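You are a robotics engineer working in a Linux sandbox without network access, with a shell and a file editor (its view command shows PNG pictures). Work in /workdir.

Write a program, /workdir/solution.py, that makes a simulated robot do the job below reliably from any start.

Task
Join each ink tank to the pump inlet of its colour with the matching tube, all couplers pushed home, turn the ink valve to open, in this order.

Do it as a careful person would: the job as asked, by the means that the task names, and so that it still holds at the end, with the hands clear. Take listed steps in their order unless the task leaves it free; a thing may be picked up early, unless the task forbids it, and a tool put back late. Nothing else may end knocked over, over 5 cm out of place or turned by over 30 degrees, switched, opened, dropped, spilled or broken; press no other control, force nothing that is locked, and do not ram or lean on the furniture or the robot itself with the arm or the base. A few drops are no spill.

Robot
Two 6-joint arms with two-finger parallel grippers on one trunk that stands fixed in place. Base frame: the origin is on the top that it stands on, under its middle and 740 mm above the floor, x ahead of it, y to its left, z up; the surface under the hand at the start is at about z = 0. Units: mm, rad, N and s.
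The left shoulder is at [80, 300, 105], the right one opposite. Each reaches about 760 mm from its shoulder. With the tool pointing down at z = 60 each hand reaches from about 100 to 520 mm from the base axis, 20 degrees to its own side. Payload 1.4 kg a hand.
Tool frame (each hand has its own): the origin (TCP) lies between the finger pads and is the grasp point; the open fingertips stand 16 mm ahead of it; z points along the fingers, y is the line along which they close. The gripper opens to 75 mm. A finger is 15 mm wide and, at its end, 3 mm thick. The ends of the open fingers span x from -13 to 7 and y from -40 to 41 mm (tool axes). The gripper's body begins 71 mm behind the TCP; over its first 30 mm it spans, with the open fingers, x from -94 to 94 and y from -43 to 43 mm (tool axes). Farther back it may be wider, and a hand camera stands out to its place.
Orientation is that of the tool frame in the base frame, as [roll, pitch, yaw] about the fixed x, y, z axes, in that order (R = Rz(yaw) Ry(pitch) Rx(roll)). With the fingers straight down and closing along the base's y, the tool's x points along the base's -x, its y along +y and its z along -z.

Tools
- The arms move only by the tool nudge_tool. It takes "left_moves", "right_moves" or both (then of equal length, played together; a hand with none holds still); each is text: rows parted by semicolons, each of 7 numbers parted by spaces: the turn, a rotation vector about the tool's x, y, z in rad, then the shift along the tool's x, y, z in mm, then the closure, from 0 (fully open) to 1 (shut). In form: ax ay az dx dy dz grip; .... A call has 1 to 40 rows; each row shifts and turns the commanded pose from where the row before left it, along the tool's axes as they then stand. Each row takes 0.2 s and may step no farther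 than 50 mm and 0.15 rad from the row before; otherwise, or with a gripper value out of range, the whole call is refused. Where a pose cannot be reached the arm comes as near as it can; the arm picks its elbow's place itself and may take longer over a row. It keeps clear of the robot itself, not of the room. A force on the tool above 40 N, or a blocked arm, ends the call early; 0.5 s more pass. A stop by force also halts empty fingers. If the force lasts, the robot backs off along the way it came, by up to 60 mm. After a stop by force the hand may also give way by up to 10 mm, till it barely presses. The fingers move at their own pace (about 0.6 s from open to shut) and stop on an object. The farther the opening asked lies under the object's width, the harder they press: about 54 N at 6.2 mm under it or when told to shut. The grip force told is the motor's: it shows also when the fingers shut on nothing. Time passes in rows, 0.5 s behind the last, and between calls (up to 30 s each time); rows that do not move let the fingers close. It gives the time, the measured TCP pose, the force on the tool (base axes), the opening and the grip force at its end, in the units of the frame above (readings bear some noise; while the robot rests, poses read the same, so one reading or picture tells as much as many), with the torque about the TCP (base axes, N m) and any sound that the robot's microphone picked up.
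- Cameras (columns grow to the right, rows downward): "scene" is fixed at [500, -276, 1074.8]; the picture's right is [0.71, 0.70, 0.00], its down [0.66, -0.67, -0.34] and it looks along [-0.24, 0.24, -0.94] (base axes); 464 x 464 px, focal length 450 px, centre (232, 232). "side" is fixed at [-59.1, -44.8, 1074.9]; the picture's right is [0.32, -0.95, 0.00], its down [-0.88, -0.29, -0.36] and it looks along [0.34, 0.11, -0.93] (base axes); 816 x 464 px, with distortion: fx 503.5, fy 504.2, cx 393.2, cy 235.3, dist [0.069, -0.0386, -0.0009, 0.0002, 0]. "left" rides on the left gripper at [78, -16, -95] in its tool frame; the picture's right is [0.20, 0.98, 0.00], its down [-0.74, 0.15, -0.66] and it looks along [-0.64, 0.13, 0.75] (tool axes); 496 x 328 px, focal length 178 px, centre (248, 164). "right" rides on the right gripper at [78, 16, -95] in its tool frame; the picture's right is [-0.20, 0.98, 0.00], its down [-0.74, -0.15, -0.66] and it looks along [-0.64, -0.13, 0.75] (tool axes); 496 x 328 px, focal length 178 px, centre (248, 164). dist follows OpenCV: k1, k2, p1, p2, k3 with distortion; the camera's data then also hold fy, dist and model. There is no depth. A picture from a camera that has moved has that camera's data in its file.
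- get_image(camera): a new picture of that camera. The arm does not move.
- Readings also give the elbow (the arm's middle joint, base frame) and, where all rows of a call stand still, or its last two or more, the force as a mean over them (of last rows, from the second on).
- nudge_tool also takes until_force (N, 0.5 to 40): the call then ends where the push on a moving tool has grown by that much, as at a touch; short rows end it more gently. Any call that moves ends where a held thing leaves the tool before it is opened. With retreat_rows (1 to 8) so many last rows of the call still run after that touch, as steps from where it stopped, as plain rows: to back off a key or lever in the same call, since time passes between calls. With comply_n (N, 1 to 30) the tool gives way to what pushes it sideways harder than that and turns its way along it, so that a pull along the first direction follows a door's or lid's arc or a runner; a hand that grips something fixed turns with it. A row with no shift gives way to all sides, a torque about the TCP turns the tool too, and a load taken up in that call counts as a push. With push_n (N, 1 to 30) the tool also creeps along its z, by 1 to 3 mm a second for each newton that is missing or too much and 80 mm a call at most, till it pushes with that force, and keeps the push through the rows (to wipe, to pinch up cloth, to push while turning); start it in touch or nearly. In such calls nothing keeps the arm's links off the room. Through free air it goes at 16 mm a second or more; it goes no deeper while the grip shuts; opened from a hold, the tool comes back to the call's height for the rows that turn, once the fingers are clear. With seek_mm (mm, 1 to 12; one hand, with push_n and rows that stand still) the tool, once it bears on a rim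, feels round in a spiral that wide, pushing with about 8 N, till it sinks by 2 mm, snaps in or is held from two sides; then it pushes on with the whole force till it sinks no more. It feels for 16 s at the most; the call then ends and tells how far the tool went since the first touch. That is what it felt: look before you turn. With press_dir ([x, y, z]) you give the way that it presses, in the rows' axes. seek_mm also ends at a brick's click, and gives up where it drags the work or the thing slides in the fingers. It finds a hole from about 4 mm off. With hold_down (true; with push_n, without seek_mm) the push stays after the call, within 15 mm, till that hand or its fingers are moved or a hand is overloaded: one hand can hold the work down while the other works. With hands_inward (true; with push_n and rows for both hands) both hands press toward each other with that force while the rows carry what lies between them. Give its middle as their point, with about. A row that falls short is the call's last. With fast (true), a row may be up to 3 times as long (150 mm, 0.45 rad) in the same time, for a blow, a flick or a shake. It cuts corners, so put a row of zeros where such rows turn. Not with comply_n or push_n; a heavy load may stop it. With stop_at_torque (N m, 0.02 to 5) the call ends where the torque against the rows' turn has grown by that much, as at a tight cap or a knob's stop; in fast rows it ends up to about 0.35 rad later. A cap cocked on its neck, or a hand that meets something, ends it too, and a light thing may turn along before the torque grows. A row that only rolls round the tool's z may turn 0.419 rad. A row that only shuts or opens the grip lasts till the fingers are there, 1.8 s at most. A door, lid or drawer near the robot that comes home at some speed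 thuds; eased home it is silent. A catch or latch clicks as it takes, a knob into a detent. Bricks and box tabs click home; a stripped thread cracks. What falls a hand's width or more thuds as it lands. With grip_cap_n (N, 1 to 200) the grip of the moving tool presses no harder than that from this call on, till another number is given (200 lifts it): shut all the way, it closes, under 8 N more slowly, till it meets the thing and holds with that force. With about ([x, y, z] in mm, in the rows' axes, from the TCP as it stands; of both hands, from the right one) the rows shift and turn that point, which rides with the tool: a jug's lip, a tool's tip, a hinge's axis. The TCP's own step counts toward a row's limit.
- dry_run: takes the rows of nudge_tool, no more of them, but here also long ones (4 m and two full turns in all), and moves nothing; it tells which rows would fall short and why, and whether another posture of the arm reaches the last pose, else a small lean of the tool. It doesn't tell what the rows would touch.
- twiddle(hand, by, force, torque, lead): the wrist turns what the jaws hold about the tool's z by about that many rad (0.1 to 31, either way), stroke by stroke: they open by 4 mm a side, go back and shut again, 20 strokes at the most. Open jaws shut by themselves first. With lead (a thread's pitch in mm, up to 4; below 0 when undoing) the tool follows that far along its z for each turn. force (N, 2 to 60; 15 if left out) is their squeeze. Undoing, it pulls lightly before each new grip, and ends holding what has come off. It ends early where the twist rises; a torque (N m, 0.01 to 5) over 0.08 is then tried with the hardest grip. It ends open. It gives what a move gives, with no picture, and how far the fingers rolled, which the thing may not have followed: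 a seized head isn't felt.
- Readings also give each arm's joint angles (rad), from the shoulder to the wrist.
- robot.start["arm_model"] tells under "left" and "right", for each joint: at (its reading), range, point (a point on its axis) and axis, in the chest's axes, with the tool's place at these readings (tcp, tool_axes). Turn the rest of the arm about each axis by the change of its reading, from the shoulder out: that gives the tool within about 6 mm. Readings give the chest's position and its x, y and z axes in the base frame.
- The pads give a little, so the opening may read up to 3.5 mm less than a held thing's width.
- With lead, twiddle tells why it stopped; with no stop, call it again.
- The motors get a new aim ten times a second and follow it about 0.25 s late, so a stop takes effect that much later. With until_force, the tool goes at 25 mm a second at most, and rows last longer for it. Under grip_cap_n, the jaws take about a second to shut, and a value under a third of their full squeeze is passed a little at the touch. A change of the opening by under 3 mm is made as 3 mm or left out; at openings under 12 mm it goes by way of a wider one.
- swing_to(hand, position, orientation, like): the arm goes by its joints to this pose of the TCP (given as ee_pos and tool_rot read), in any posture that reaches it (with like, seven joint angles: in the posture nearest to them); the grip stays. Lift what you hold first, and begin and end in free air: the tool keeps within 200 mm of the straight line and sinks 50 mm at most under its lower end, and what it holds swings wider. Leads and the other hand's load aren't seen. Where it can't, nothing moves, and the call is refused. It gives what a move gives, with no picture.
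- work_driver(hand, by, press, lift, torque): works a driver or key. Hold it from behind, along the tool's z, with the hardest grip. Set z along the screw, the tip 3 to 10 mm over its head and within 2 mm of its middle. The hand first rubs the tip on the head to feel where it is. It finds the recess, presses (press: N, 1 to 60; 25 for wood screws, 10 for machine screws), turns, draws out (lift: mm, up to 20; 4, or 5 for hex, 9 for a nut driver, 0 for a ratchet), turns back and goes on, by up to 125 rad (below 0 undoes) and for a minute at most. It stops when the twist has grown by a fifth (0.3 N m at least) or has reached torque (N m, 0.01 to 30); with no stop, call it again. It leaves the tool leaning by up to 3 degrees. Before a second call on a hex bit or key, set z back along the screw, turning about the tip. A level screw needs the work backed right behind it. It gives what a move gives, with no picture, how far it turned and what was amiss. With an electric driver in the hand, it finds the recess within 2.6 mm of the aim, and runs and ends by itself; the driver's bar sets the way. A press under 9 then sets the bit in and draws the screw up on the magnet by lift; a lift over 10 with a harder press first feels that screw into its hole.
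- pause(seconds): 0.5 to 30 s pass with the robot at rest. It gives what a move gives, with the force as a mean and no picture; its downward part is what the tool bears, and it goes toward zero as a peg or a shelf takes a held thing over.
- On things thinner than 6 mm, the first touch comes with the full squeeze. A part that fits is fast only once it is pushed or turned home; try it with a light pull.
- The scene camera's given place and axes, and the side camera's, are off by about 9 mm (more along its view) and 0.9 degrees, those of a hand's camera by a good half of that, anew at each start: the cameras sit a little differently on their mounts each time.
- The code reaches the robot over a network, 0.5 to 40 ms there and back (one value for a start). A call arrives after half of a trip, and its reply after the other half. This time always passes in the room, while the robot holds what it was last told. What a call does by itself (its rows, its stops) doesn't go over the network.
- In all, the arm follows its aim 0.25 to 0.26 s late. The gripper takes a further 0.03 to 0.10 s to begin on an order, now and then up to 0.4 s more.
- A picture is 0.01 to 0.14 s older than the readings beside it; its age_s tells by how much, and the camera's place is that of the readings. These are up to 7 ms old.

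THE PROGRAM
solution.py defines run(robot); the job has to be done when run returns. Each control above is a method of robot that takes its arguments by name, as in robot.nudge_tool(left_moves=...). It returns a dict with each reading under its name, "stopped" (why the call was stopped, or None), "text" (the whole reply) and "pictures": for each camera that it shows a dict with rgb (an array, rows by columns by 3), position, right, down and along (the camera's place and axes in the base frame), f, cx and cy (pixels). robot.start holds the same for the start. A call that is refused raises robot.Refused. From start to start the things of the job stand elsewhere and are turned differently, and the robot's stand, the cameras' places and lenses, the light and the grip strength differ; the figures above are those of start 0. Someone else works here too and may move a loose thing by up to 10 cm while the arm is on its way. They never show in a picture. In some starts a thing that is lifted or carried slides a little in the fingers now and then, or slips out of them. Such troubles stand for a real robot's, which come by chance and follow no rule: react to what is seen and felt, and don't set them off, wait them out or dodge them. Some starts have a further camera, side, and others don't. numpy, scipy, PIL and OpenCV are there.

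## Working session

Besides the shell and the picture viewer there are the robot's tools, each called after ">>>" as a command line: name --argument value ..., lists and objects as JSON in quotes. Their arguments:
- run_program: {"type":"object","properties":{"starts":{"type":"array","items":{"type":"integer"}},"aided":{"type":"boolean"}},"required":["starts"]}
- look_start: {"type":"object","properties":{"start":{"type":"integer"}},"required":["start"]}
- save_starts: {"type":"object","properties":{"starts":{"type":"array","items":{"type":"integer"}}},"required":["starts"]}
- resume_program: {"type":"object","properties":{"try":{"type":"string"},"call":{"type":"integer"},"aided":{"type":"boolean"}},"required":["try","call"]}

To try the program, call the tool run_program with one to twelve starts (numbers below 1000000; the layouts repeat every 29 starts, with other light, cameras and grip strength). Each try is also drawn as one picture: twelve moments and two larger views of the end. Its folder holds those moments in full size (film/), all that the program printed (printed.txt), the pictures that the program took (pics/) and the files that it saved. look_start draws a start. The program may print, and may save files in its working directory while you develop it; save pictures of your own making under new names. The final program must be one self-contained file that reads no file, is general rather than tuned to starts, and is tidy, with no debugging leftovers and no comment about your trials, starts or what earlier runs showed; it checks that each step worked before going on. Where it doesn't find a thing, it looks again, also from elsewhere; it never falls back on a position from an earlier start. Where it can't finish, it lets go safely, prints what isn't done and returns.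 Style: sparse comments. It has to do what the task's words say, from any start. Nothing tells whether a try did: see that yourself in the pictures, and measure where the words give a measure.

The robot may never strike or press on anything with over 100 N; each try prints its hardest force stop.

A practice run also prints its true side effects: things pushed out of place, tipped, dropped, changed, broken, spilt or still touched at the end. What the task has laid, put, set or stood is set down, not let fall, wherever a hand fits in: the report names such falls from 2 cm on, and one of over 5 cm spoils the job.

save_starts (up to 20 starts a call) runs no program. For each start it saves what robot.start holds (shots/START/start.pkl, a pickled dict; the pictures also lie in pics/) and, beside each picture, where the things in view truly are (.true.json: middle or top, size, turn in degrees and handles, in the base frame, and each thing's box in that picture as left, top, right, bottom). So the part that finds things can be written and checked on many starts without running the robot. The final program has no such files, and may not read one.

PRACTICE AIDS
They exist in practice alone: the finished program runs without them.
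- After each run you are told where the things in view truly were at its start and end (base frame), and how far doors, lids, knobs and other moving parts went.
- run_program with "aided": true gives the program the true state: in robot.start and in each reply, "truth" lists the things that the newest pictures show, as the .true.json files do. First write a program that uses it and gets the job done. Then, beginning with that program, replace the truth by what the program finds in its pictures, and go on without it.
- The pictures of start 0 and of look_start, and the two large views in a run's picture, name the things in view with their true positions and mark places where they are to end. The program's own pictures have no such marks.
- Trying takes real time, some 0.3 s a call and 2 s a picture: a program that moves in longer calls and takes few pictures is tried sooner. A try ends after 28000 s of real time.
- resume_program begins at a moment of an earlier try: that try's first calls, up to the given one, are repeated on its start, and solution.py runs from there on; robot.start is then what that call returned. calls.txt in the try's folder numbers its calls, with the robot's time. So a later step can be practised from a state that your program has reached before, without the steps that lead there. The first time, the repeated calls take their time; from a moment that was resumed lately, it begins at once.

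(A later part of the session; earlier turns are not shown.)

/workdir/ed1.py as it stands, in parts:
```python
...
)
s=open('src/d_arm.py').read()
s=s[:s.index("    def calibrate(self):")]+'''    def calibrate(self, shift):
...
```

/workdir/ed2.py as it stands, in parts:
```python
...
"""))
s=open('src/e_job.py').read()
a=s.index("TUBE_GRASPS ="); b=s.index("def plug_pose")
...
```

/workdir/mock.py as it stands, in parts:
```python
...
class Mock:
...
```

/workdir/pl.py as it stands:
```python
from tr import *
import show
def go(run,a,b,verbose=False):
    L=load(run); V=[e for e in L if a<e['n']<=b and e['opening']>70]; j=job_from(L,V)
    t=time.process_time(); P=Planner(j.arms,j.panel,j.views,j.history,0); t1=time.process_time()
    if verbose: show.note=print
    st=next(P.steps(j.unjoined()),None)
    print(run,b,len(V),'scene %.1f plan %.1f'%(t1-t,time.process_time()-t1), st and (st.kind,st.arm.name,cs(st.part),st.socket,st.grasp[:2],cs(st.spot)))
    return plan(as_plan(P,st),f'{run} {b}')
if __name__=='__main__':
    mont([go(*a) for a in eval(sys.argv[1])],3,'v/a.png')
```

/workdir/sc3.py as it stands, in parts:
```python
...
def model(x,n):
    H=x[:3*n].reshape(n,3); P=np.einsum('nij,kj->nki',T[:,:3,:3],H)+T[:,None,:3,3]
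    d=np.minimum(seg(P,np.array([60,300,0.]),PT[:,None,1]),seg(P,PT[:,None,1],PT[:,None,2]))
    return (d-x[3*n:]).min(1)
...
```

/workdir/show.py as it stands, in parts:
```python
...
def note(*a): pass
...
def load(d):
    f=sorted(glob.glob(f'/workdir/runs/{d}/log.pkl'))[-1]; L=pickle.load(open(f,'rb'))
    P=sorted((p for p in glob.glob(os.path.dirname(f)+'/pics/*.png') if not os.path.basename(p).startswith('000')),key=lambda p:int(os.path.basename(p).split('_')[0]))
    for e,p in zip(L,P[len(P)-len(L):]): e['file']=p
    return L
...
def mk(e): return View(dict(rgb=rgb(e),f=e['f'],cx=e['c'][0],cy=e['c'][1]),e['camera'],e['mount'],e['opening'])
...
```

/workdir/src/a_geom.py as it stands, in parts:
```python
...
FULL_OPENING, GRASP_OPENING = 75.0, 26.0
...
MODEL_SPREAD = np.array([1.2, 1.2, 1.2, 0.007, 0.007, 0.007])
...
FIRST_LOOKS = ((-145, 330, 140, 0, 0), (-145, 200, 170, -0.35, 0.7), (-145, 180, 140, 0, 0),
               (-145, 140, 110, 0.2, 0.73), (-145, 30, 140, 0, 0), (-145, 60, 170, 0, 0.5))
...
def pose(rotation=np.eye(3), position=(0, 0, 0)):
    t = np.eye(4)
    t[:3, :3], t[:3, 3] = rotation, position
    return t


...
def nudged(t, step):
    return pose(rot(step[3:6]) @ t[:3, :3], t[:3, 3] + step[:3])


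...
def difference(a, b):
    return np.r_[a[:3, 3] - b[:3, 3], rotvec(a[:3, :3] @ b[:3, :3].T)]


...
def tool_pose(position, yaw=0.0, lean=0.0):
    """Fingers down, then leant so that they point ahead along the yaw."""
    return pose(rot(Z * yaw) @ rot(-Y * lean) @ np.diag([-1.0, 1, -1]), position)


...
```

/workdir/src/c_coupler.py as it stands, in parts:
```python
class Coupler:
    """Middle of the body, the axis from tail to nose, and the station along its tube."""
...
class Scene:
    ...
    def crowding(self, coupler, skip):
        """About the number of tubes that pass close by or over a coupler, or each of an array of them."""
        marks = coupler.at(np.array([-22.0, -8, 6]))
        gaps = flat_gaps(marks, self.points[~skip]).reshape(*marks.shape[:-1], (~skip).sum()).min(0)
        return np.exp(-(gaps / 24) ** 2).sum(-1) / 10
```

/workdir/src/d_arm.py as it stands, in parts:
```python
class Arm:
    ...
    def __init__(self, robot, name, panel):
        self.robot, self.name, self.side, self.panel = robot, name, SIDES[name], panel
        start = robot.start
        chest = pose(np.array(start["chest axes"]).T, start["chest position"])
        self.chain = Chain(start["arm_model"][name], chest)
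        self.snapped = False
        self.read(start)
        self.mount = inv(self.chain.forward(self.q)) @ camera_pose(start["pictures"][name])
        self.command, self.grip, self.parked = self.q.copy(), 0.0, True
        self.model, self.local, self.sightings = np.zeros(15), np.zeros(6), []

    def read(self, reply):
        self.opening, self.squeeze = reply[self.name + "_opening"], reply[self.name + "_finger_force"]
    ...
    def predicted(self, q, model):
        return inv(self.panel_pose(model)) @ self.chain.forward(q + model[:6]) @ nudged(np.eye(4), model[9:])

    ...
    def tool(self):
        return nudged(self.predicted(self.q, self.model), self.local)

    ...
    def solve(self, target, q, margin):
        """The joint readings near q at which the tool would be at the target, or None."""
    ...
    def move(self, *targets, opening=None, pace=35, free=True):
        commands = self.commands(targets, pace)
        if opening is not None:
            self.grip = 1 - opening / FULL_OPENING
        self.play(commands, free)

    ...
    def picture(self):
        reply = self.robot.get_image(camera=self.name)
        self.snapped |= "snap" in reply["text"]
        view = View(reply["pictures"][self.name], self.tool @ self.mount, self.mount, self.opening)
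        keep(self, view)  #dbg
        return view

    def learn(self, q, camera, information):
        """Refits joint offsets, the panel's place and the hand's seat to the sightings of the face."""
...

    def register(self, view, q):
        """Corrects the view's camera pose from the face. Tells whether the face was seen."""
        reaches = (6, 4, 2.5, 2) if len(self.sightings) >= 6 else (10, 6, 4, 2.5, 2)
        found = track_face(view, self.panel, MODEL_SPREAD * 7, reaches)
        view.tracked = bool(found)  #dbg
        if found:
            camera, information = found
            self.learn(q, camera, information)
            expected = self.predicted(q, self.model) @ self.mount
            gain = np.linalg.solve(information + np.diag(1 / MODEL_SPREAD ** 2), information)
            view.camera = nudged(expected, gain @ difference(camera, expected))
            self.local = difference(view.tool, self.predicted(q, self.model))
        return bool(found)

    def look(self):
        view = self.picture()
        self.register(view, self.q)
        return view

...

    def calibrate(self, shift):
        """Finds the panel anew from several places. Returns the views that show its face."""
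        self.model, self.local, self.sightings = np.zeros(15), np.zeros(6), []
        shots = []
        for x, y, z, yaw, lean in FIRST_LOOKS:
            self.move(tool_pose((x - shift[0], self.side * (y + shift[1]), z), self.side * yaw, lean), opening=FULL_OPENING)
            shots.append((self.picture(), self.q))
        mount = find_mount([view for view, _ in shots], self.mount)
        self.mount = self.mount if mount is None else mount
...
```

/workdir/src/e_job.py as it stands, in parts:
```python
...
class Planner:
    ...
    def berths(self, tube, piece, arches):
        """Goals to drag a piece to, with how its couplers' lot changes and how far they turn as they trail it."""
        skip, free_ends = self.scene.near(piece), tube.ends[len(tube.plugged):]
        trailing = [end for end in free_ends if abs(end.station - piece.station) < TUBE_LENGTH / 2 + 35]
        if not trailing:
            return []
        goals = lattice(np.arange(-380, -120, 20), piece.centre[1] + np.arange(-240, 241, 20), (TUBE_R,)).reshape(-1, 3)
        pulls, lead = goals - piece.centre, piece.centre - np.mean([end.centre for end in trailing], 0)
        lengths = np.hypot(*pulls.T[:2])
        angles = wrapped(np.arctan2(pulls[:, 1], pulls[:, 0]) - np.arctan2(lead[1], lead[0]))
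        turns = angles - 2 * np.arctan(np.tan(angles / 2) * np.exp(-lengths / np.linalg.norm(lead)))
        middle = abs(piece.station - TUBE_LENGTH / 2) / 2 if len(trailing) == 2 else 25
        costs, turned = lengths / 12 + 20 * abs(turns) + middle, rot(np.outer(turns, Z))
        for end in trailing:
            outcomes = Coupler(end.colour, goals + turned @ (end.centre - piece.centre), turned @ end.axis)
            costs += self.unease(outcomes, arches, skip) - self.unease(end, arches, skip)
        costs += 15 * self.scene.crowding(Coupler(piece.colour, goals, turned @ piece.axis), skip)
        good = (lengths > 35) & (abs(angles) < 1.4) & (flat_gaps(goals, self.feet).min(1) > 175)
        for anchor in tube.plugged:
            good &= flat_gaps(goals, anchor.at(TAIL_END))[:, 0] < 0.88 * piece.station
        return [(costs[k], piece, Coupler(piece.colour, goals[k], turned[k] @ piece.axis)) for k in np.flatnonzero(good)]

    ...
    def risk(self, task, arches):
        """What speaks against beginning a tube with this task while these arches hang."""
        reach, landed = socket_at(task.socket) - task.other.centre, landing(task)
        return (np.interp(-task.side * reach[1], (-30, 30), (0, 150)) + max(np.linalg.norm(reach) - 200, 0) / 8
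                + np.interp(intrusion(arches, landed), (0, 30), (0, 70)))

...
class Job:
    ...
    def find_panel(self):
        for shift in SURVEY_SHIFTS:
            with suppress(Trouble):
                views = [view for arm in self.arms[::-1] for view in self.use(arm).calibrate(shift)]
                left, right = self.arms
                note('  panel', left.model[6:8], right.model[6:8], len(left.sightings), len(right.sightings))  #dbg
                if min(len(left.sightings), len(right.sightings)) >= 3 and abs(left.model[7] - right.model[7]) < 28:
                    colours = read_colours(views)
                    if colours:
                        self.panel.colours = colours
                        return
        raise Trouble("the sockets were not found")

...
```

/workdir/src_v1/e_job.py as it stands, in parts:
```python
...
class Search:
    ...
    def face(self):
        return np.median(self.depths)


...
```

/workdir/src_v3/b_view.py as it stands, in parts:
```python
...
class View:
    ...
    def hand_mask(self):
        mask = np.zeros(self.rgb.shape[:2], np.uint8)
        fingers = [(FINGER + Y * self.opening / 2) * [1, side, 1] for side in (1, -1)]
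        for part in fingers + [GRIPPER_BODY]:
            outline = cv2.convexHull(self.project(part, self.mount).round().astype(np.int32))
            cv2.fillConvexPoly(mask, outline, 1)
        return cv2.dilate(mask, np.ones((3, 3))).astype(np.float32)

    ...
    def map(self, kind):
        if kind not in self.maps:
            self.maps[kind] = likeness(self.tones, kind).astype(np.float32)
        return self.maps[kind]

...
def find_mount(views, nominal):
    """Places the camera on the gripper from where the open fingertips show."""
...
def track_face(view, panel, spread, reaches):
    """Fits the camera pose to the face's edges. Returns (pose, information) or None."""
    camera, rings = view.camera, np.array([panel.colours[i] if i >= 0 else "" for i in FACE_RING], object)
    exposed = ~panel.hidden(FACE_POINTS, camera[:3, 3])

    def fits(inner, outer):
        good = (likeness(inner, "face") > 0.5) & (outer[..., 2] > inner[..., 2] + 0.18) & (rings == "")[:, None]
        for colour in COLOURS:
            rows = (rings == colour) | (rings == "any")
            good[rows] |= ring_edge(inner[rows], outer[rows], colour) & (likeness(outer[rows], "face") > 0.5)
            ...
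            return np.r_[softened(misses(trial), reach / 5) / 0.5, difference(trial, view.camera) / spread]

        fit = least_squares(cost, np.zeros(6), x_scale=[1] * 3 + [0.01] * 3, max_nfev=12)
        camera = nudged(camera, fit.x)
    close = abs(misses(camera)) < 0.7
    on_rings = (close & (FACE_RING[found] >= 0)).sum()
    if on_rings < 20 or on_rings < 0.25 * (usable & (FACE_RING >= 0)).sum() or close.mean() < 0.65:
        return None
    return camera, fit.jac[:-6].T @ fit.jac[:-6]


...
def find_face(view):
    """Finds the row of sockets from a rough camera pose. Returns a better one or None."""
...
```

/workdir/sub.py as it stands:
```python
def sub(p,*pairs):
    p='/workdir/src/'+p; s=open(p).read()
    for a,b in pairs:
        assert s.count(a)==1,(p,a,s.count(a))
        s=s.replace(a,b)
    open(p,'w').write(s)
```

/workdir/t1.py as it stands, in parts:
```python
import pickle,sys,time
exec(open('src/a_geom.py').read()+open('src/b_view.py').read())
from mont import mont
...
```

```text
 option magenta [-147.3  324.     7.6] yaw -2 pit 0.2 q 5.65 to 180.0 cost 554 pin 0 ['cyan', 'white']
 option magenta [-149.2  260.2    7.5] yaw -2 pit 0.5 q 4.41 to 20.0 cost 440 pin 0 ['cyan', 'white']
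 option yellow [-137.7 -121.5    7.5] yaw 9 pit -0.5 q 6.18 to -20.0 cost 213 pin 0 ['black']
 option yellow [-127.  -184.4    7.5] yaw 10 pit -0.0 q 5.98 to -300.0 cost 206 pin 0 ['black']
 option white [-79.9 100.4   7.7] yaw 27 pit -0.3 q 7.20 to -60.0 cost 536 pin 0 ['black', 'yellow']
 option white [-50.2  43.9   7.9] yaw 28 pit -0.1 q 7.61 to -180.0 cost 397 pin 0 ['black', 'yellow']
 option green [-180.8 -272.5    7.5] yaw 24 pit 0.3 q 4.16 to -100.0 cost 397 pin 0 ['black', 'yellow']
 option green [-154.4 -330.2    7.5] yaw 24 pit -0.1 q 3.43 to -240.0 cost 538 pin 0 ['black', 'yellow']
  berth -160 197.1951219512195
026_start3 25 12 scene 4.8 plan 0.7 ('drag', 'right', 'black [-227.2  -45.1    3. ] yaw 35 pit -0.0 q 0.00', None, (0.15, 0), 'black [-380.   -65.1    3. ] yaw 44 pit 0.0 q 0.00')
 option black [-61.3 -29.6   7.4] yaw 1 pit -0.0 q 8.63 to 240.0 cost 437 pin 0 ['cyan', 'white']
 option black [-60.5 -93.7   7.1] yaw 1 pit 0.2 q 8.42 to 100.0 cost 569 pin 0 ['cyan', 'white']
 option cyan [-134.6  202.2    7.5] yaw -9 pit 0.6 q 4.71 to 300.0 cost 406 pin 0 ['magenta', 'white']
 option cyan [-142.8  138.8    7.7] yaw -9 pit -0.1 q 4.60 to 60.0 cost 404 pin 0 ['magenta', 'white']
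 option magenta [-133.2  340.7    7.4] yaw 8 pit 0.1 q 5.42 to 180.0 cost 568 pin 0 ['cyan', 'white']
 option magenta [-123.5  277.6    7.6] yaw 8 pit -0.0 q 6.21 to 20.0 cost 436 pin 0 ['cyan', 'white']
 option yellow [-134.   -55.3    7.6] yaw 8 pit 0.3 q 7.28 to -20.0 cost 308 pin 0 ['black']
 option yellow [-125.1 -118.6    7.7] yaw 8 pit -0.2 q 6.92 to -300.0 cost 318 pin 0 ['black']
 option white [-52.8  89.4   7.6] yaw 7 pit -0.2 q 7.50 to -60.0 cost 639 pin 0 ['black', 'yellow']
 option white [-45.7  25.6   7.8] yaw 7 pit -0.3 q 6.53 to -180.0 cost 498 pin 0 ['black', 'yellow']
 option green [ -89.1 -311.7    7.4] yaw -26 pit -0.0 q 2.66 to -100.0 cost 498 pin 0 ['black', 'yellow']
 option green [-118.1 -369.     7.5] yaw -27 pit -0.0 q 1.17 to -240.0 cost 636 pin 0 ['black', 'yellow']
  berth -117 132.8048780487805
026_start4 25 12 scene 5.0 plan 0.8 ('drag', 'left', 'black [-213.2  -42.3    3. ] yaw -145 pit 0.0 q 0.00', None, (0.7, 0), 'black [-340.    97.7    3. ] yaw -173 pit 0.0 q 0.00')
 option black [-103.5  -51.9    7.4] yaw 13 pit -0.1 q 11.50 to 240.0 cost 480 pin 0 ['cyan', 'magenta']
 option black [ -88.6 -113.9    7.1] yaw 13 pit 0.5 q 10.09 to 100.0 cost 610 pin 0 ['cyan', 'magenta']
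 option cyan [-52.  213.1   7.3] yaw -10 pit -1.0 q 5.38 to 300.0 cost 343 pin 0 ['magenta']
 option cyan [-64.2 150.1   7.4] yaw -12 pit 0.0 q 5.62 to 60.0 cost 343 pin 0 ['magenta']
 option magenta [-125.3  260.1    7.5] yaw -20 pit 0.2 q 6.21 to 180.0 cost 609 pin 0 ['cyan', 'white']
 option magenta [-146.2  200.1    7.5] yaw -22 pit -0.4 q 6.11 to 20.0 cost 497 pin 0 ['cyan', 'white']
 option yellow [ -80.3 -161.7    7.6] yaw 8 pit -0.1 q 7.24 to -20.0 cost 427 pin 0 ['black', 'green']
 option yellow [ -71.1 -224.8    7.5] yaw 8 pit -0.0 q 6.84 to -300.0 cost 425 pin 0 ['black', 'green']
 option white [-120.5   74.2    7.5] yaw -14 pit -0.1 q 7.99 to -60.0 cost 559 pin 0 ['black', 'yellow']
 option white [-136.    12.     7.5] yaw -14 pit -0.0 q 6.20 to -180.0 cost 419 pin 0 ['black', 'yellow']
 option green [ -84.3 -274.     7.7] yaw 3 pit -0.1 q 5.29 to -100.0 cost 420 pin 0 ['black', 'yellow']
 option green [ -81.8 -337.8    7.5] yaw 3 pit 0.1 q 3.68 to -240.0 cost 563 pin 0 ['black', 'yellow']
  berth -53 309.8780487804878
026_start5 25 12 scene 4.8 plan 1.0 ('drag', 'left', 'magenta [-185.3  215.8    3. ] yaw -20 pit 0.0 q 0.00', None, (0.15, 0), 'magenta [-160.   335.8    3. ] yaw -94 pit 0.0 q 0.00')
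 option black [-66.8 -40.    7. ] yaw -23 pit -0.7 q 8.51 to 240.0 cost 634 pin 0 ['cyan', 'magenta', 'white']
 option black [-90.4 -99.6   6.9] yaw -22 pit -0.5 q 9.33 to 100.0 cost 764 pin 0 ['cyan', 'magenta', 'white']
 option cyan [-64.4 207.1   7.4] yaw -2 pit 0.2 q 3.11 to 300.0 cost 467 pin 0 ['magenta', 'white']
 option cyan [-80.3 155.    7.6] yaw -2 pit 0.2 q 4.88 to 60.0 cost 470 pin 0 ['magenta', 'white']
 option magenta [-98.3 322.7   7.3] yaw 15 pit 0.0 q 2.81 to 180.0 cost 665 pin 0 ['cyan', 'white']
 option magenta [-81.3 261.3   7.4] yaw 15 pit 0.0 q 3.67 to 20.0 cost 530 pin 0 ['cyan', 'white']
 option yellow [-117.7 -157.2    7.3] yaw -11 pit -0.1 q 8.41 to -20.0 cost 452 pin 0 ['black', 'green']
 option yellow [-128.9 -220.3    7.4] yaw -11 pit -0.3 q 6.56 to -300.0 cost 447 pin 0 ['black', 'green']
 option white [-49.5 100.7   7.5] yaw -21 pit 0.4 q 5.92 to -60.0 cost 593 pin 0 ['black', 'yellow']
 option white [-71.6  40.7   7.5] yaw -22 pit -0.3 q 5.47 to -180.0 cost 454 pin 0 ['black', 'yellow']
 option green [ -68.2 -295.5    7.4] yaw -12 pit -0.1 q 8.15 to -100.0 cost 454 pin 0 ['black', 'yellow']
 option green [ -81.2 -357.9    7.5] yaw -12 pit -0.2 q 5.53 to -240.0 cost 594 pin 0 ['black', 'yellow']
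  berth -236 148.90243902439025
026_start6 25 12 scene 4.7 plan 0.8 ('drag', 'left', 'black [-236.5  -23.4    3. ] yaw 100 pit 0.0 q 0.00', None, (0.15, 3.141592653589793), 'black [-360.    16.6    3. ] yaw 99 pit 0.0 q 0.00')
 option black [-86.2 -54.8   7.5] yaw 19 pit -0.1 q 10.68 to 240.0 cost 294 pin 0 ['cyan']
 option black [ -65.9 -115.3    7.5] yaw 19 pit -0.2 q 8.65 to 100.0 cost 423 pin 0 ['cyan']
 option cyan [-85.7 233.6   7.5] yaw 18 pit -0.2 q 6.01 to 300.0 cost 141 pin 0 []
 option cyan [-65.4 173.    7.4] yaw 18 pit -0.1 q 6.01 to 60.0 cost 141 pin 0 []
 option magenta [-159.6  309.     7.4] yaw -34 pit 0.3 q 4.87 to 180.0 cost 587 pin 0 ['cyan', 'white']
 option magenta [-196.4  256.5    7.4] yaw -34 pit 0.4 q 3.62 to 20.0 cost 452 pin 0 ['cyan', 'white']
 option yellow [-145.8 -134.9    7.6] yaw 6 pit -0.2 q 6.31 to -20.0 cost 235 pin 0 ['black']
 option yellow [-138.7 -198.5    7.7] yaw 6 pit -0.1 q 6.93 to -300.0 cost 211 pin 0 ['black']
 option white [-128.3   75.4    7.4] yaw -6 pit -0.2 q 9.19 to -60.0 cost 528 pin 0 ['black', 'yellow']
 option white [-136.3   11.9    7.6] yaw -6 pit -0.1 q 7.19 to -180.0 cost 389 pin 0 ['black', 'yellow']
 option green [ -53.8 -327.7    7.5] yaw 15 pit 0.2 q 4.95 to -100.0 cost 389 pin 0 ['black', 'yellow']
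 option green [ -37.7 -389.1    7.5] yaw 15 pit 0.0 q 3.30 to -240.0 cost 528 pin 0 ['black', 'yellow']
  berth -226 165.0
026_start12 25 12 scene 4.7 plan 0.5 ('drag', 'left', 'black [-241.9 -119.7    3. ] yaw -74 pit 0.0 q 0.00', None, (0.7, 0), 'black [-360.    40.3    3. ] yaw -117 pit 0.0 q 0.00')
 option black [-103.8  -39.7    7.3] yaw 14 pit -0.2 q 9.49 to 240.0 cost 442 pin 0 ['cyan', 'white']
 option black [ -98.7 -121.6    7.5] yaw 3 pit -0.1 q 8.31 to 100.0 cost 571 pin 0 ['cyan', 'white']
 option cyan [-164.4  133.     7.5] yaw -4 pit -0.2 q 2.47 to 300.0 cost 300 pin 0 ['white']
 option cyan [-168.7   69.3    7.5] yaw -4 pit -0.1 q 3.42 to 60.0 cost 297 pin 0 ['white']
 option magenta [-50.1 401.6   7.4] yaw 4 pit 0.2 q 2.52 to 180.0 cost 568 pin 0 ['cyan', 'white']
 option magenta [-46.1 337.7   7.5] yaw 3 pit 0.2 q 3.71 to 20.0 cost 442 pin 0 ['cyan', 'white']
 option yellow [ -50.5 -177.7    7.4] yaw -9 pit 0.3 q 6.21 to -20.0 cost 291 pin 0 ['black']
 option yellow [ -70.4 -233.1    7.4] yaw -10 pit 0.0 q 5.07 to -300.0 cost 288 pin 0 ['black']
 option white [-37.7  80.7   7.5] yaw -16 pit -0.2 q 9.92 to -60.0 cost 606 pin 0 ['black', 'yellow']
 option white [-55.4  19.1   7.4] yaw -16 pit -0.4 q 9.28 to -180.0 cost 464 pin 0 ['black', 'yellow']
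 option green [-168.1 -264.5    7.5] yaw 33 pit 0.0 q 3.64 to -100.0 cost 465 pin 0 ['black', 'yellow']
 option green [-133.2 -318.1    7.4] yaw 33 pit -0.1 q 2.98 to -240.0 cost 593 pin 0 ['black', 'yellow']
  berth -234 165.0
024_start7 25 12 scene 4.6 plan 0.4 ('drag', 'left', 'white [-211.1   96.     3. ] yaw -101 pit -0.0 q 0.00', None, (0.15, 0), 'white [-340.  -64.    3.] yaw -56 pit 0.0 q 0.00')
```

View /workdir/v/a.png

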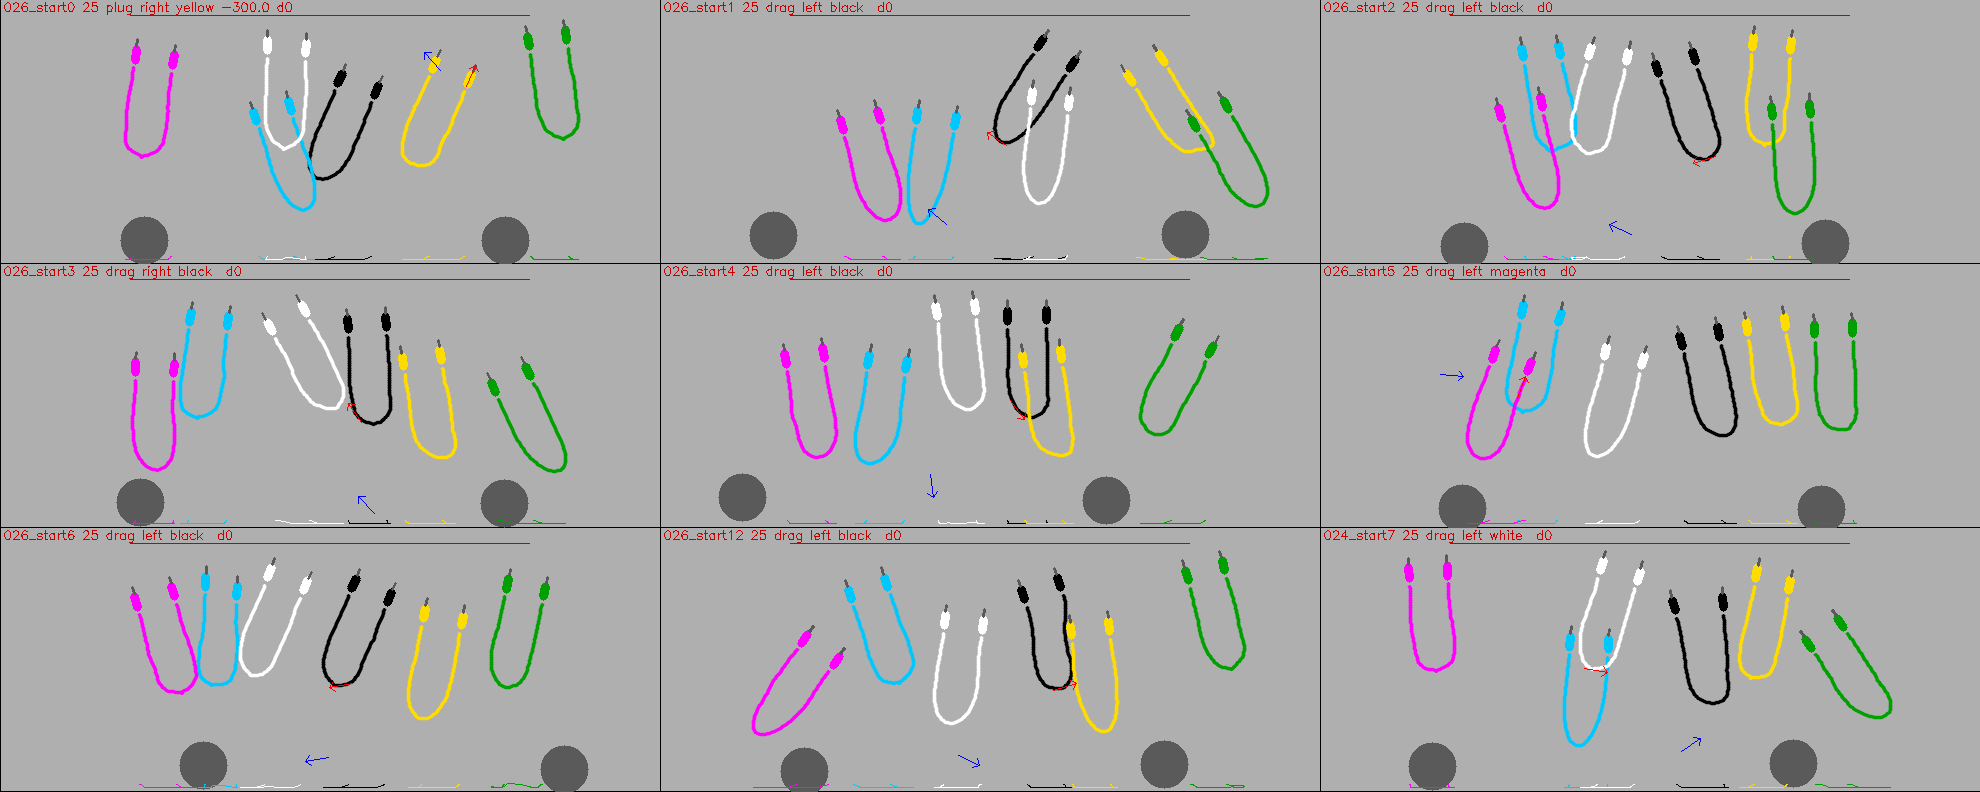

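```bash
cd /workdir; python3 - <<'E'
from sub import sub
sub('e_job.py',
("""        costs += 15 * self.scene.crowding(Coupler(piece.colour, goals, turned @ piece.axis), skip)
""","""        for places in (goals, goals - pulls / 3, goals - 2 * pulls / 3, goals - turned @ lead / 2):
            costs += 10 * self.scene.crowding(Coupler(piece.colour, places, turned @ piece.axis), skip)
"""),
("(0, 30), (0, 70)","(0, 30), (0, 100)"),
("lengths / 12 + 20 * abs(turns)","lengths / 12 + 30 * abs(turns)"),
)
E
./build.sh; python3 pl.py "[('026_start%d'%s,0,25) for s in (0,1,2,3,4,5,6,12)]+[('024_start7',0,25)]" | grep -v "option\|berth" | cut -c1-150
python3 - <<'E'
from mock import *
import show
# registration on logged calibration views
for run in ('026_start1','026_start0','026_start4'):
  L=load(run)
  for name,part in (('right',L[:6]),('left',L[6:12])):
    r=Mock(); j=Job(r); r.job=j; a=[a for a in j.arms if a.name==name][0]; it=iter(part)
    def pic():
        e=next(it); a.q=e['q']; v=mk(e); v.mount=a.mount; v.camera=a.tool@a.mount; return v
    a.picture=pic; a.move=lambda *x,**k:None; show.note=print
    t=time.time(); V=a.calibrate((0,0)); print(run,name,len(V),a.model[6:9],round(time.time()-t,1))
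E
```

```text
1973 solution.py
026_start0 25 12 scene 4.4 plan 0.1 ('plug', 'right', 'yellow [-107.  -233.     7.4] yaw -23 pit -0.0 q 7.75', 11, (0.735, 0), 'yellow [ -81.8 -174.3 
026_start1 25 12 scene 4.2 plan 0.6 ('drag', 'left', 'black [-210.1  -16.7    3. ] yaw 54 pit 0.0 q 0.00', None, (0.7, 3.141592653589793), 'black [-34
026_start2 25 12 scene 4.4 plan 0.8 ('drag', 'left', 'black [-238.7  -79.9    3. ] yaw 74 pit -0.0 q 0.00', None, (0.7, 3.141592653589793), 'black [-3
026_start3 25 12 scene 4.2 plan 0.6 ('drag', 'right', 'black [-227.2  -45.1    3. ] yaw 35 pit -0.0 q 0.00', None, (0.15, 0), 'black [-380.   -65.1   
026_start4 25 12 scene 4.3 plan 0.7 ('drag', 'left', 'black [-213.2  -42.3    3. ] yaw -145 pit 0.0 q 0.00', None, (0.7, 0), 'black [-340.    97.7    
026_start5 25 12 scene 4.3 plan 0.9 ('drag', 'right', 'magenta [-298.2  269.8    3. ] yaw -73 pit 0.0 q 0.00', None, (0.7, 3.141592653589793), 'magent
026_start6 25 12 scene 4.1 plan 0.8 ('drag', 'left', 'black [-236.5  -23.4    3. ] yaw 100 pit 0.0 q 0.00', None, (0.15, 3.141592653589793), 'black [-
026_start12 25 12 scene 3.9 plan 0.6 ('drag', 'left', 'black [-241.9 -119.7    3. ] yaw -74 pit 0.0 q 0.00', None, (0.7, 0), 'black [-360.    40.3    
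024_start7 25 12 scene 3.9 plan 0.4 ('drag', 'left', 'white [-211.1   96.     3. ] yaw -101 pit -0.0 q 0.00', None, (0.15, 0), 'white [-340.  -64.    
  offsets [-47.6  32.8  61.1 -33.6]
026_start1 right 6 [-8.3 29.6 -0. ] 1.1
  offsets [58.9 72.8]
026_start1 left 6 [ -3.  -58.4   0. ] 0.9
  offsets [14.2 32.   5.4 11.3]
026_start0 right 6 [ 2.6 -9.5 -0. ] 0.9
  offsets [ 10.2 -48.4  11.1  12.4]
026_start0 left 6 [ 3.3 -6.2  0. ] 1.0
  offsets [108.7 105.5 108.3 105.5]
026_start4 right 6 [  -4.7 -107.8   -0. ] 0.9
  offsets [118.]
026_start4 left 6 [  -4.3 -106.1    0. ] 0.9
```

```bash
cd /workdir; python3 - <<'E'
from sub import sub
sub('b_view.py',
("Returns (pose, information) or None.","Returns (pose, information, edges that fit) or None."),
("return camera, fit.jac[:-6].T @ fit.jac[:-6]\n","return camera, fit.jac[:-6].T @ fit.jac[:-6], close.sum()\n"))
s=open('src/d_arm.py').read()
a=s.index("    def register("); b=s.index("    def look(self)")
s=s[:a]+'''    def register(self, view, q):
        """Corrects the view's camera pose from the face. Returns how many of the face's edges fit."""
        reaches = (6, 4, 2.5, 2) if len(self.sightings) >= 6 else (10, 6, 4, 2.5, 2)
        found = track_face(view, self.panel, MODEL_SPREAD * 7, reaches)
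        view.tracked = bool(found)  #dbg
        if not found:
            return 0
        camera, information, edges = found
        self.learn(q, camera, information)
        expected = self.predicted(q, self.model) @ self.mount
        gain = np.linalg.solve(information + np.diag(1 / MODEL_SPREAD ** 2), information)
        view.camera = nudged(expected, gain @ difference(camera, expected))
        self.local = difference(view.tool, self.predicted(q, self.model))
        return edges

'''+s[b:]
s=s[:s.index("    def calibrate(")]+'''    def forget(self):
        self.model, self.local, self.sightings = np.zeros(15), np.zeros(6), []

    def register_all(self, shots, first, camera):
        """Learns the model afresh, from a guess at one view's camera pose. Returns each view's fitting edges."""
        self.forget()
        first.camera = camera
        edges = {first: self.register(first, shots[first])}
        for view in [*shots] * 2 if edges[first] else ():
            if not edges.get(view):
                view.camera = nudged(self.predicted(shots[view], self.model), self.local) @ self.mount
                edges[view] = self.register(view, shots[view])
        note('  guess', self.model[6:8], list(map(int, edges.values())))  #dbg
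        return edges

    def calibrate(self, back, aside):
        """Finds the panel from several places. Returns the views that show its face."""
        self.forget()
        shots = {}
        for x, y, z, yaw, lean in FIRST_LOOKS:
            self.move(tool_pose((x - back, self.side * (y + aside), z), self.side * yaw, lean), opening=FULL_OPENING)
            shots = {self.picture(): self.q, **shots}
        mount = find_mount([*shots], self.mount)
        self.mount = self.mount if mount is None else mount
        for view, q in shots.items():
            view.mount, view.camera = self.mount, self.predicted(q, self.model) @ self.mount
            view.hand = view.hand_mask()
        # The sockets repeat, so a single view can mislead: keep the guess that fits all views best.
        guesses = [(view, camera) for view in shots if (camera := find_face(view)) is not None]
        if not guesses:
            return []
        best = max(guesses, key=lambda guess: sum(self.register_all(shots, *guess).values()))
        return [view for view, edges in self.register_all(shots, *best).items() if edges]
'''
s=s.replace("""        self.model, self.local, self.sightings = np.zeros(15), np.zeros(6), []

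    def read""","""        self.forget()

    def read""")
open('src/d_arm.py','w').write(s)
sub('e_job.py',(".calibrate(shift)",".calibrate(*shift)"))
E
cat > reg.py <<'E'
from mock import *
import show
for run in sys.argv[1:]:
  L=load(run)
  for name,part in (('right',L[:6]),('left',L[6:12])):
    r=Mock(); j=Job(r); r.job=j; a=[a for a in j.arms if a.name==name][0]; it=iter(part)
    def pic():
        e=next(it); a.q=e['q']; v=mk(e); v.mount=a.mount; v.camera=a.tool@a.mount; return v
    a.picture=pic; a.move=lambda *x,**k:None; out=[]; show.note=lambda *x:out.append((round(x[1][1]),sum(x[2])))
    t=time.time(); V=a.calibrate(0,0); print(run,name,len(V),out,round(time.time()-t,1))
E
python3 reg.py 026_start{1,0,4,2,3,5,6,12} 024_start7 022_start34 022_start36 021_start31 021_start55; ./build.sh
```

```text
026_start1 right 6 [(30, 763), (-58, 1339), (-58, 1337), (22, 807), (-58, 1339)] 3.2
026_start1 left 6 [(-58, 1293), (-58, 1294), (-58, 1294)] 1.9
026_start0 right 6 [(-9, 1480), (-46, 895), (-10, 1481), (-10, 1479), (-10, 1481)] 3.1
026_start0 left 6 [(-6, 1479), (37, 747), (-6, 1478), (-6, 1478), (-6, 1479)] 3.2
026_start4 right 6 [(-108, 1558), (-108, 1560), (-108, 1559), (-108, 1556), (-108, 1560)] 2.8
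026_start4 left 6 [(-106, 940), (-106, 940)] 1.4
026_start2 right 6 [(-12, 1309), (-12, 1310), (-12, 1311), (-12, 1311)] 2.4
026_start2 left 6 [(-6, 1241), (-6, 1237), (-6, 1241)] 2.0
026_start3 right 6 [(-15, 1483), (-15, 1482), (-15, 1482), (-15, 1483)] 2.3
026_start3 left 6 [(-17, 1299), (-17, 1300), (-17, 1302), (-17, 1302)] 2.3
026_start5 right 6 [(-19, 1456), (-19, 1463), (-19, 1453), (-19, 1463)] 2.2
026_start5 left 6 [(-16, 992), (-16, 992)] 1.5
026_start6 right 6 [(89, 1324), (0, 0), (89, 1325), (89, 1325)] 2.0
026_start6 left 6 [(93, 1692), (93, 1693), (93, 1690), (93, 1692), (93, 1693)] 2.9
026_start12 right 6 [(-12, 1624), (-13, 1625), (-13, 1624), (-13, 1625)] 2.4
026_start12 left 6 [(-7, 1503), (-7, 1502), (-7, 1497), (-7, 1503)] 2.3
024_start7 right 6 [(-63, 1584), (-63, 1583), (-63, 1582), (-63, 1584)] 2.4
024_start7 left 6 [(-62, 1166), (-62, 1162), (-63, 1161), (-62, 1166)] 2.2
022_start34 right 6 [(22, 842), (-18, 1508), (-18, 1503), (-18, 1508)] 2.6
022_start34 left 6 [(-16, 1126), (-16, 1127), (-16, 1122), (-16, 1127)] 2.3
022_start36 right 6 [(-63, 1716), (-63, 1715), (-63, 1713), (-63, 1713), (-63, 1716)] 2.6
022_start36 left 6 [(-61, 1339), (-61, 1341), (-61, 1341), (-61, 1341)] 2.1
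021_start31 right 6 [(-12, 1633), (-12, 1630), (-12, 1631), (-12, 1634), (-12, 1634)] 2.6
021_start31 left 6 [(-8, 1567), (-8, 1569), (-8, 1567), (-8, 1567), (-8, 1569)] 2.7
021_start55 right 6 [(-14, 1464), (-14, 1464), (-14, 1465), (-14, 1463), (-14, 1465)] 2.7
021_start55 left 6 [(-8, 1327), (-8, 1324), (-8, 1324), (-8, 1327)] 2.3
1977 solution.py
```

>>> run_program --starts '[0,1,6,12]'

```text
start 0: the program ran to its end; ended at 1281 s after 970 calls; force stops 3, the hardest at 40 N; side effects: none; picture: runs/028_start0/film.png
truly, at the start (base frame, mm): magenta ink tube middle [266.0, 296.0, 3.0]; magenta coupler middle [370.0, 314.0, 8.0], turned -98.0 degrees; magenta coupler middle [361.0, 251.0, 8.0], turned -98.0 degrees; cyan ink tube middle [180.0, 56.0, 4.0]; cyan coupler middle [267.0, 115.0, 7.0], turned -72.0 degrees; cyan coupler middle [284.0, 57.0, 8.0], turned -75.0 degrees; white ink tube middle [283.0, 65.0, 3.0]; white coupler middle [386.0, 94.0, 8.0], turned -91.0 degrees; white coupler middle [382.0, 30.0, 8.0], turned -91.0 degrees; black ink tube middle [226.0, -20.0, 3.0]; black coupler middle [330.0, -27.0, 8.0], turned -113.0 degrees; black coupler middle [310.0, -88.0, 8.0], turned -112.0 degrees; yellow ink tube middle [249.0, -174.0, 3.0]; yellow coupler middle [355.0, -185.0, 8.0], turned -113.0 degrees; yellow coupler middle [329.0, -244.0, 8.0], turned -113.0 degrees; green ink tube middle [297.0, -389.0, 3.0]
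truly, at the end (base frame, mm): magenta ink tube middle [330.0, 88.0, 23.0]; magenta coupler middle [422.0, 170.0, 45.0], turned -90.0 degrees; magenta coupler middle [422.0, 10.0, 45.0], turned -90.0 degrees; cyan ink tube middle [347.0, 171.0, 26.0]; cyan coupler middle [422.0, 290.0, 45.0], turned -90.0 degrees; cyan coupler middle [422.0, 50.0, 45.0], turned -90.0 degrees; white ink tube middle [327.0, -127.0, 23.0]; white coupler middle [422.0, -70.0, 45.0], turned -90.0 degrees; white coupler middle [422.0, -190.0, 45.0], turned -90.0 degrees; black ink tube middle [328.0, 162.0, 24.0]; black coupler middle [422.0, 230.0, 45.0], turned -90.0 degrees; black coupler middle [422.0, 90.0, 45.0], turned -91.0 degrees; yellow ink tube middle [361.0, -170.0, 32.0]; yellow coupler middle [422.0, -30.0, 45.0], turned -90.0 degrees; yellow coupler middle [422.0, -310.0, 45.0], turned -91.0 degrees; green ink tube middle [328.0, -179.0, 24.0]
Trying again: the right arm was stopped: stopped in row 11 (right hand): the force on the tool passed its limit at 40 N (the readings are from after the stop); the commanded pose is now the measured one.
Trying again: the left hand does not hold the tube.
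Trying again: the left hand does not hold the tube.
Trying again: the left hand does not hold the tube.
Trying again: the right hand does not hold the tube.
Trying again: the right arm was stopped: stopped in row 6 (right hand): the force on the tool passed its limit at 40 N (the readings are from after the stop); the commanded pose is now the measured one.
Trying again: the right arm was stopped: stopped in row 6 (right hand): the force on the tool passed its limit at 40 N (the readings are from after the stop); the commanded pose is now the measured one.

start 1: the program ran to its end; ended at 1365 s after 1031 calls; force stops 0; side effects: none; picture: runs/028_start1/film.png
truly, at the start (base frame, mm): magenta ink tube middle [164.0, 130.0, 3.0]; magenta coupler middle [253.0, 188.0, 8.0], turned -75.0 degrees; magenta coupler middle [269.0, 126.0, 8.0], turned -75.0 degrees; cyan ink tube middle [164.0, 43.0, 3.0]; cyan coupler middle [269.0, 61.0, 8.0], turned -98.0 degrees; cyan coupler middle [260.0, -2.0, 8.0], turned -98.0 degrees; white ink tube middle [195.0, -57.0, 4.0]; white coupler middle [300.0, -44.0, 8.0], turned -98.0 degrees; white coupler middle [288.0, -106.0, 8.0], turned -100.0 degrees; black ink tube middle [288.0, -31.0, 3.0]; black coupler middle [389.0, -63.0, 8.0], turned -125.0 degrees; black coupler middle [351.0, -115.0, 8.0], turned -125.0 degrees; yellow ink tube middle [256.0, -292.0, 3.0]; yellow coupler middle [325.0, -211.0, 8.0], turned -59.0 degrees; yellow coupler middle [358.0, -266.0, 8.0], turned -59.0 degrees; green ink tube middle [174.0, -397.0, 3.0]
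truly, at the end (base frame, mm): magenta ink tube middle [331.0, 37.0, 23.0]; magenta coupler middle [422.0, 120.0, 45.0], turned -89.0 degrees; magenta coupler middle [422.0, -40.0, 45.0], turned -90.0 degrees; cyan ink tube middle [347.0, 121.0, 25.0]; cyan coupler middle [422.0, 240.0, 45.0], turned -89.0 degrees; cyan coupler middle [422.0, 0.0, 45.0], turned -90.0 degrees; white ink tube middle [326.0, -178.0, 25.0]; white coupler middle [422.0, -120.0, 45.0], turned -89.0 degrees; white coupler middle [422.0, -240.0, 45.0], turned -90.0 degrees; black ink tube middle [328.0, 105.0, 23.0]; black coupler middle [422.0, 180.0, 45.0], turned -90.0 degrees; black coupler middle [422.0, 40.0, 45.0], turned -89.0 degrees; yellow ink tube middle [364.0, -218.0, 24.0]; yellow coupler middle [422.0, -80.0, 44.0], turned -90.0 degrees; yellow coupler middle [422.0, -359.0, 45.0], turned -92.0 degrees; green ink tube middle [328.0, -230.0, 24.0]
Trying again: the left hand does not hold the tube.
Trying again: the right hand does not hold the tube.
Trying again: the right hand does not hold the tube.

start 6: the program ran to its end; ended at 2643 s after 2003 calls; force stops 0; side effects: none; picture: runs/028_start6/film.png
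truly, at the start (base frame, mm): magenta ink tube middle [249.0, 356.0, 3.0]; magenta coupler middle [338.0, 414.0, 8.0], turned -75.0 degrees; magenta coupler middle [355.0, 352.0, 8.0], turned -75.0 degrees; cyan ink tube middle [264.0, 277.0, 4.0]; cyan coupler middle [372.0, 297.0, 7.0], turned -92.0 degrees; cyan coupler middle [356.0, 245.0, 7.0], turned -91.0 degrees; white ink tube middle [282.0, 198.0, 3.0]; white coupler middle [388.0, 190.0, 8.0], turned -110.0 degrees; white coupler middle [364.0, 131.0, 8.0], turned -112.0 degrees; black ink tube middle [264.0, 58.0, 3.0]; black coupler middle [369.0, 50.0, 8.0], turned -112.0 degrees; black coupler middle [345.0, -10.0, 8.0], turned -112.0 degrees; yellow ink tube middle [213.0, -81.0, 3.0]; yellow coupler middle [318.0, -68.0, 8.0], turned -100.0 degrees; yellow coupler middle [307.0, -130.0, 8.0], turned -100.0 degrees; green ink tube middle [262.0, -217.0, 3.0]
truly, at the end (base frame, mm): magenta ink tube middle [360.0, 243.0, 43.0]; magenta coupler middle [422.0, 270.0, 45.0], turned 90.0 degrees; magenta coupler middle [402.0, 334.0, 9.0], turned 106.0 degrees; cyan ink tube middle [360.0, 261.0, 27.0]; cyan coupler middle [422.0, 390.0, 45.0], turned -89.0 degrees; cyan coupler middle [421.0, 151.0, 45.0], turned -92.0 degrees; white ink tube middle [327.0, -21.0, 23.0]; white coupler middle [422.0, 30.0, 45.0], turned -90.0 degrees; white coupler middle [421.0, -89.0, 45.0], turned -92.0 degrees; black ink tube middle [347.0, 251.0, 37.0]; black coupler middle [421.0, 330.0, 45.0], turned -90.0 degrees; black coupler middle [422.0, 190.0, 45.0], turned -90.0 degrees; yellow ink tube middle [359.0, -69.0, 38.0]; yellow coupler middle [422.0, 70.0, 45.0], turned -89.0 degrees; yellow coupler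 middle [422.0, -210.0, 45.0], turned -91.0 degrees; green ink tube middle [328.0, -78.0, 24.0]
Trying again: the left hand does not hold the tube.
Trying again: the left hand does not hold the tube.
Trying again: the left hand does not hold the tube.
Trying again: the left hand does not hold the tube.
Trying again: the left hand does not hold the tube.
Trying again: the cyan tube is not where it was seen.
Trying again: the left hand does not hold the tube.
Trying again: the left hand does not hold the tube.
Trying again: the magenta tube is not where it was seen.
Trying again: the left hand does not hold the tube.
Trying again: the left hand does not hold the tube.
Trying again: the left arm was stopped: stopped in row 1 (left hand): the held thing left the tool; the commanded pose is now the measured one.
Trying again: the left hand does not hold the tube.
Trying again: the left arm was stopped: stopped in row 12 (left hand): the held thing left the tool; the commanded pose is now the measured one.
Trying again: the left hand does not hold the tube.
Trying again: the right hand does not hold the tube.
Trying again: the left hand does not hold the tube.
Trying again: the right hand does not hold the tube.
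Trying again: the magenta tube is not where it was seen.
Not done: these tubes are not joined: magenta; the valve is not open.

start 12: the program ran to its end; ended at 836 s after 655 calls; force stops 0; side effects: none; picture: runs/028_start12/film.png
truly, at the start (base frame, mm): magenta ink tube middle [175.0, 329.0, 3.0]; magenta coupler middle [276.0, 298.0, 8.0], turned -125.0 degrees; magenta coupler middle [240.0, 246.0, 8.0], turned -125.0 degrees; cyan ink tube middle [265.0, 162.0, 3.0]; cyan coupler middle [350.0, 224.0, 8.0], turned -71.0 degrees; cyan coupler middle [371.0, 164.0, 8.0], turned -71.0 degrees; white ink tube middle [204.0, 45.0, 3.0]; white coupler middle [308.0, 65.0, 8.0], turned -97.0 degrees; white coupler middle [300.0, 1.0, 8.0], turned -97.0 degrees; black ink tube middle [262.0, -113.0, 3.0]; black coupler middle [350.0, -64.0, 8.0], turned -71.0 degrees; black coupler middle [370.0, -125.0, 8.0], turned -71.0 degrees; yellow ink tube middle [194.0, -188.0, 3.0]; yellow coupler middle [290.0, -145.0, 8.0], turned -84.0 degrees; yellow coupler middle [297.0, -208.0, 8.0], turned -84.0 degrees; green ink tube middle [293.0, -395.0, 3.0]
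truly, at the end (base frame, mm): magenta ink tube middle [330.0, 93.0, 25.0]; magenta coupler middle [422.0, 170.0, 45.0], turned -90.0 degrees; magenta coupler middle [422.0, 10.0, 45.0], turned -90.0 degrees; cyan ink tube middle [347.0, 169.0, 27.0]; cyan coupler middle [422.0, 290.0, 45.0], turned -89.0 degrees; cyan coupler middle [422.0, 50.0, 45.0], turned -90.0 degrees; white ink tube middle [326.0, -131.0, 24.0]; white coupler middle [422.0, -70.0, 45.0], turned -90.0 degrees; white coupler middle [422.0, -190.0, 45.0], turned -90.0 degrees; black ink tube middle [329.0, 169.0, 24.0]; black coupler middle [422.0, 230.0, 45.0], turned -90.0 degrees; black coupler middle [422.0, 90.0, 45.0], turned -90.0 degrees; yellow ink tube middle [361.0, -170.0, 33.0]; yellow coupler middle [422.0, -30.0, 45.0], turned -89.0 degrees; yellow coupler middle [422.0, -310.0, 45.0], turned -91.0 degrees; green ink tube middle [327.0, -178.0, 27.0]
Trying again: the left hand does not hold the tube.
```

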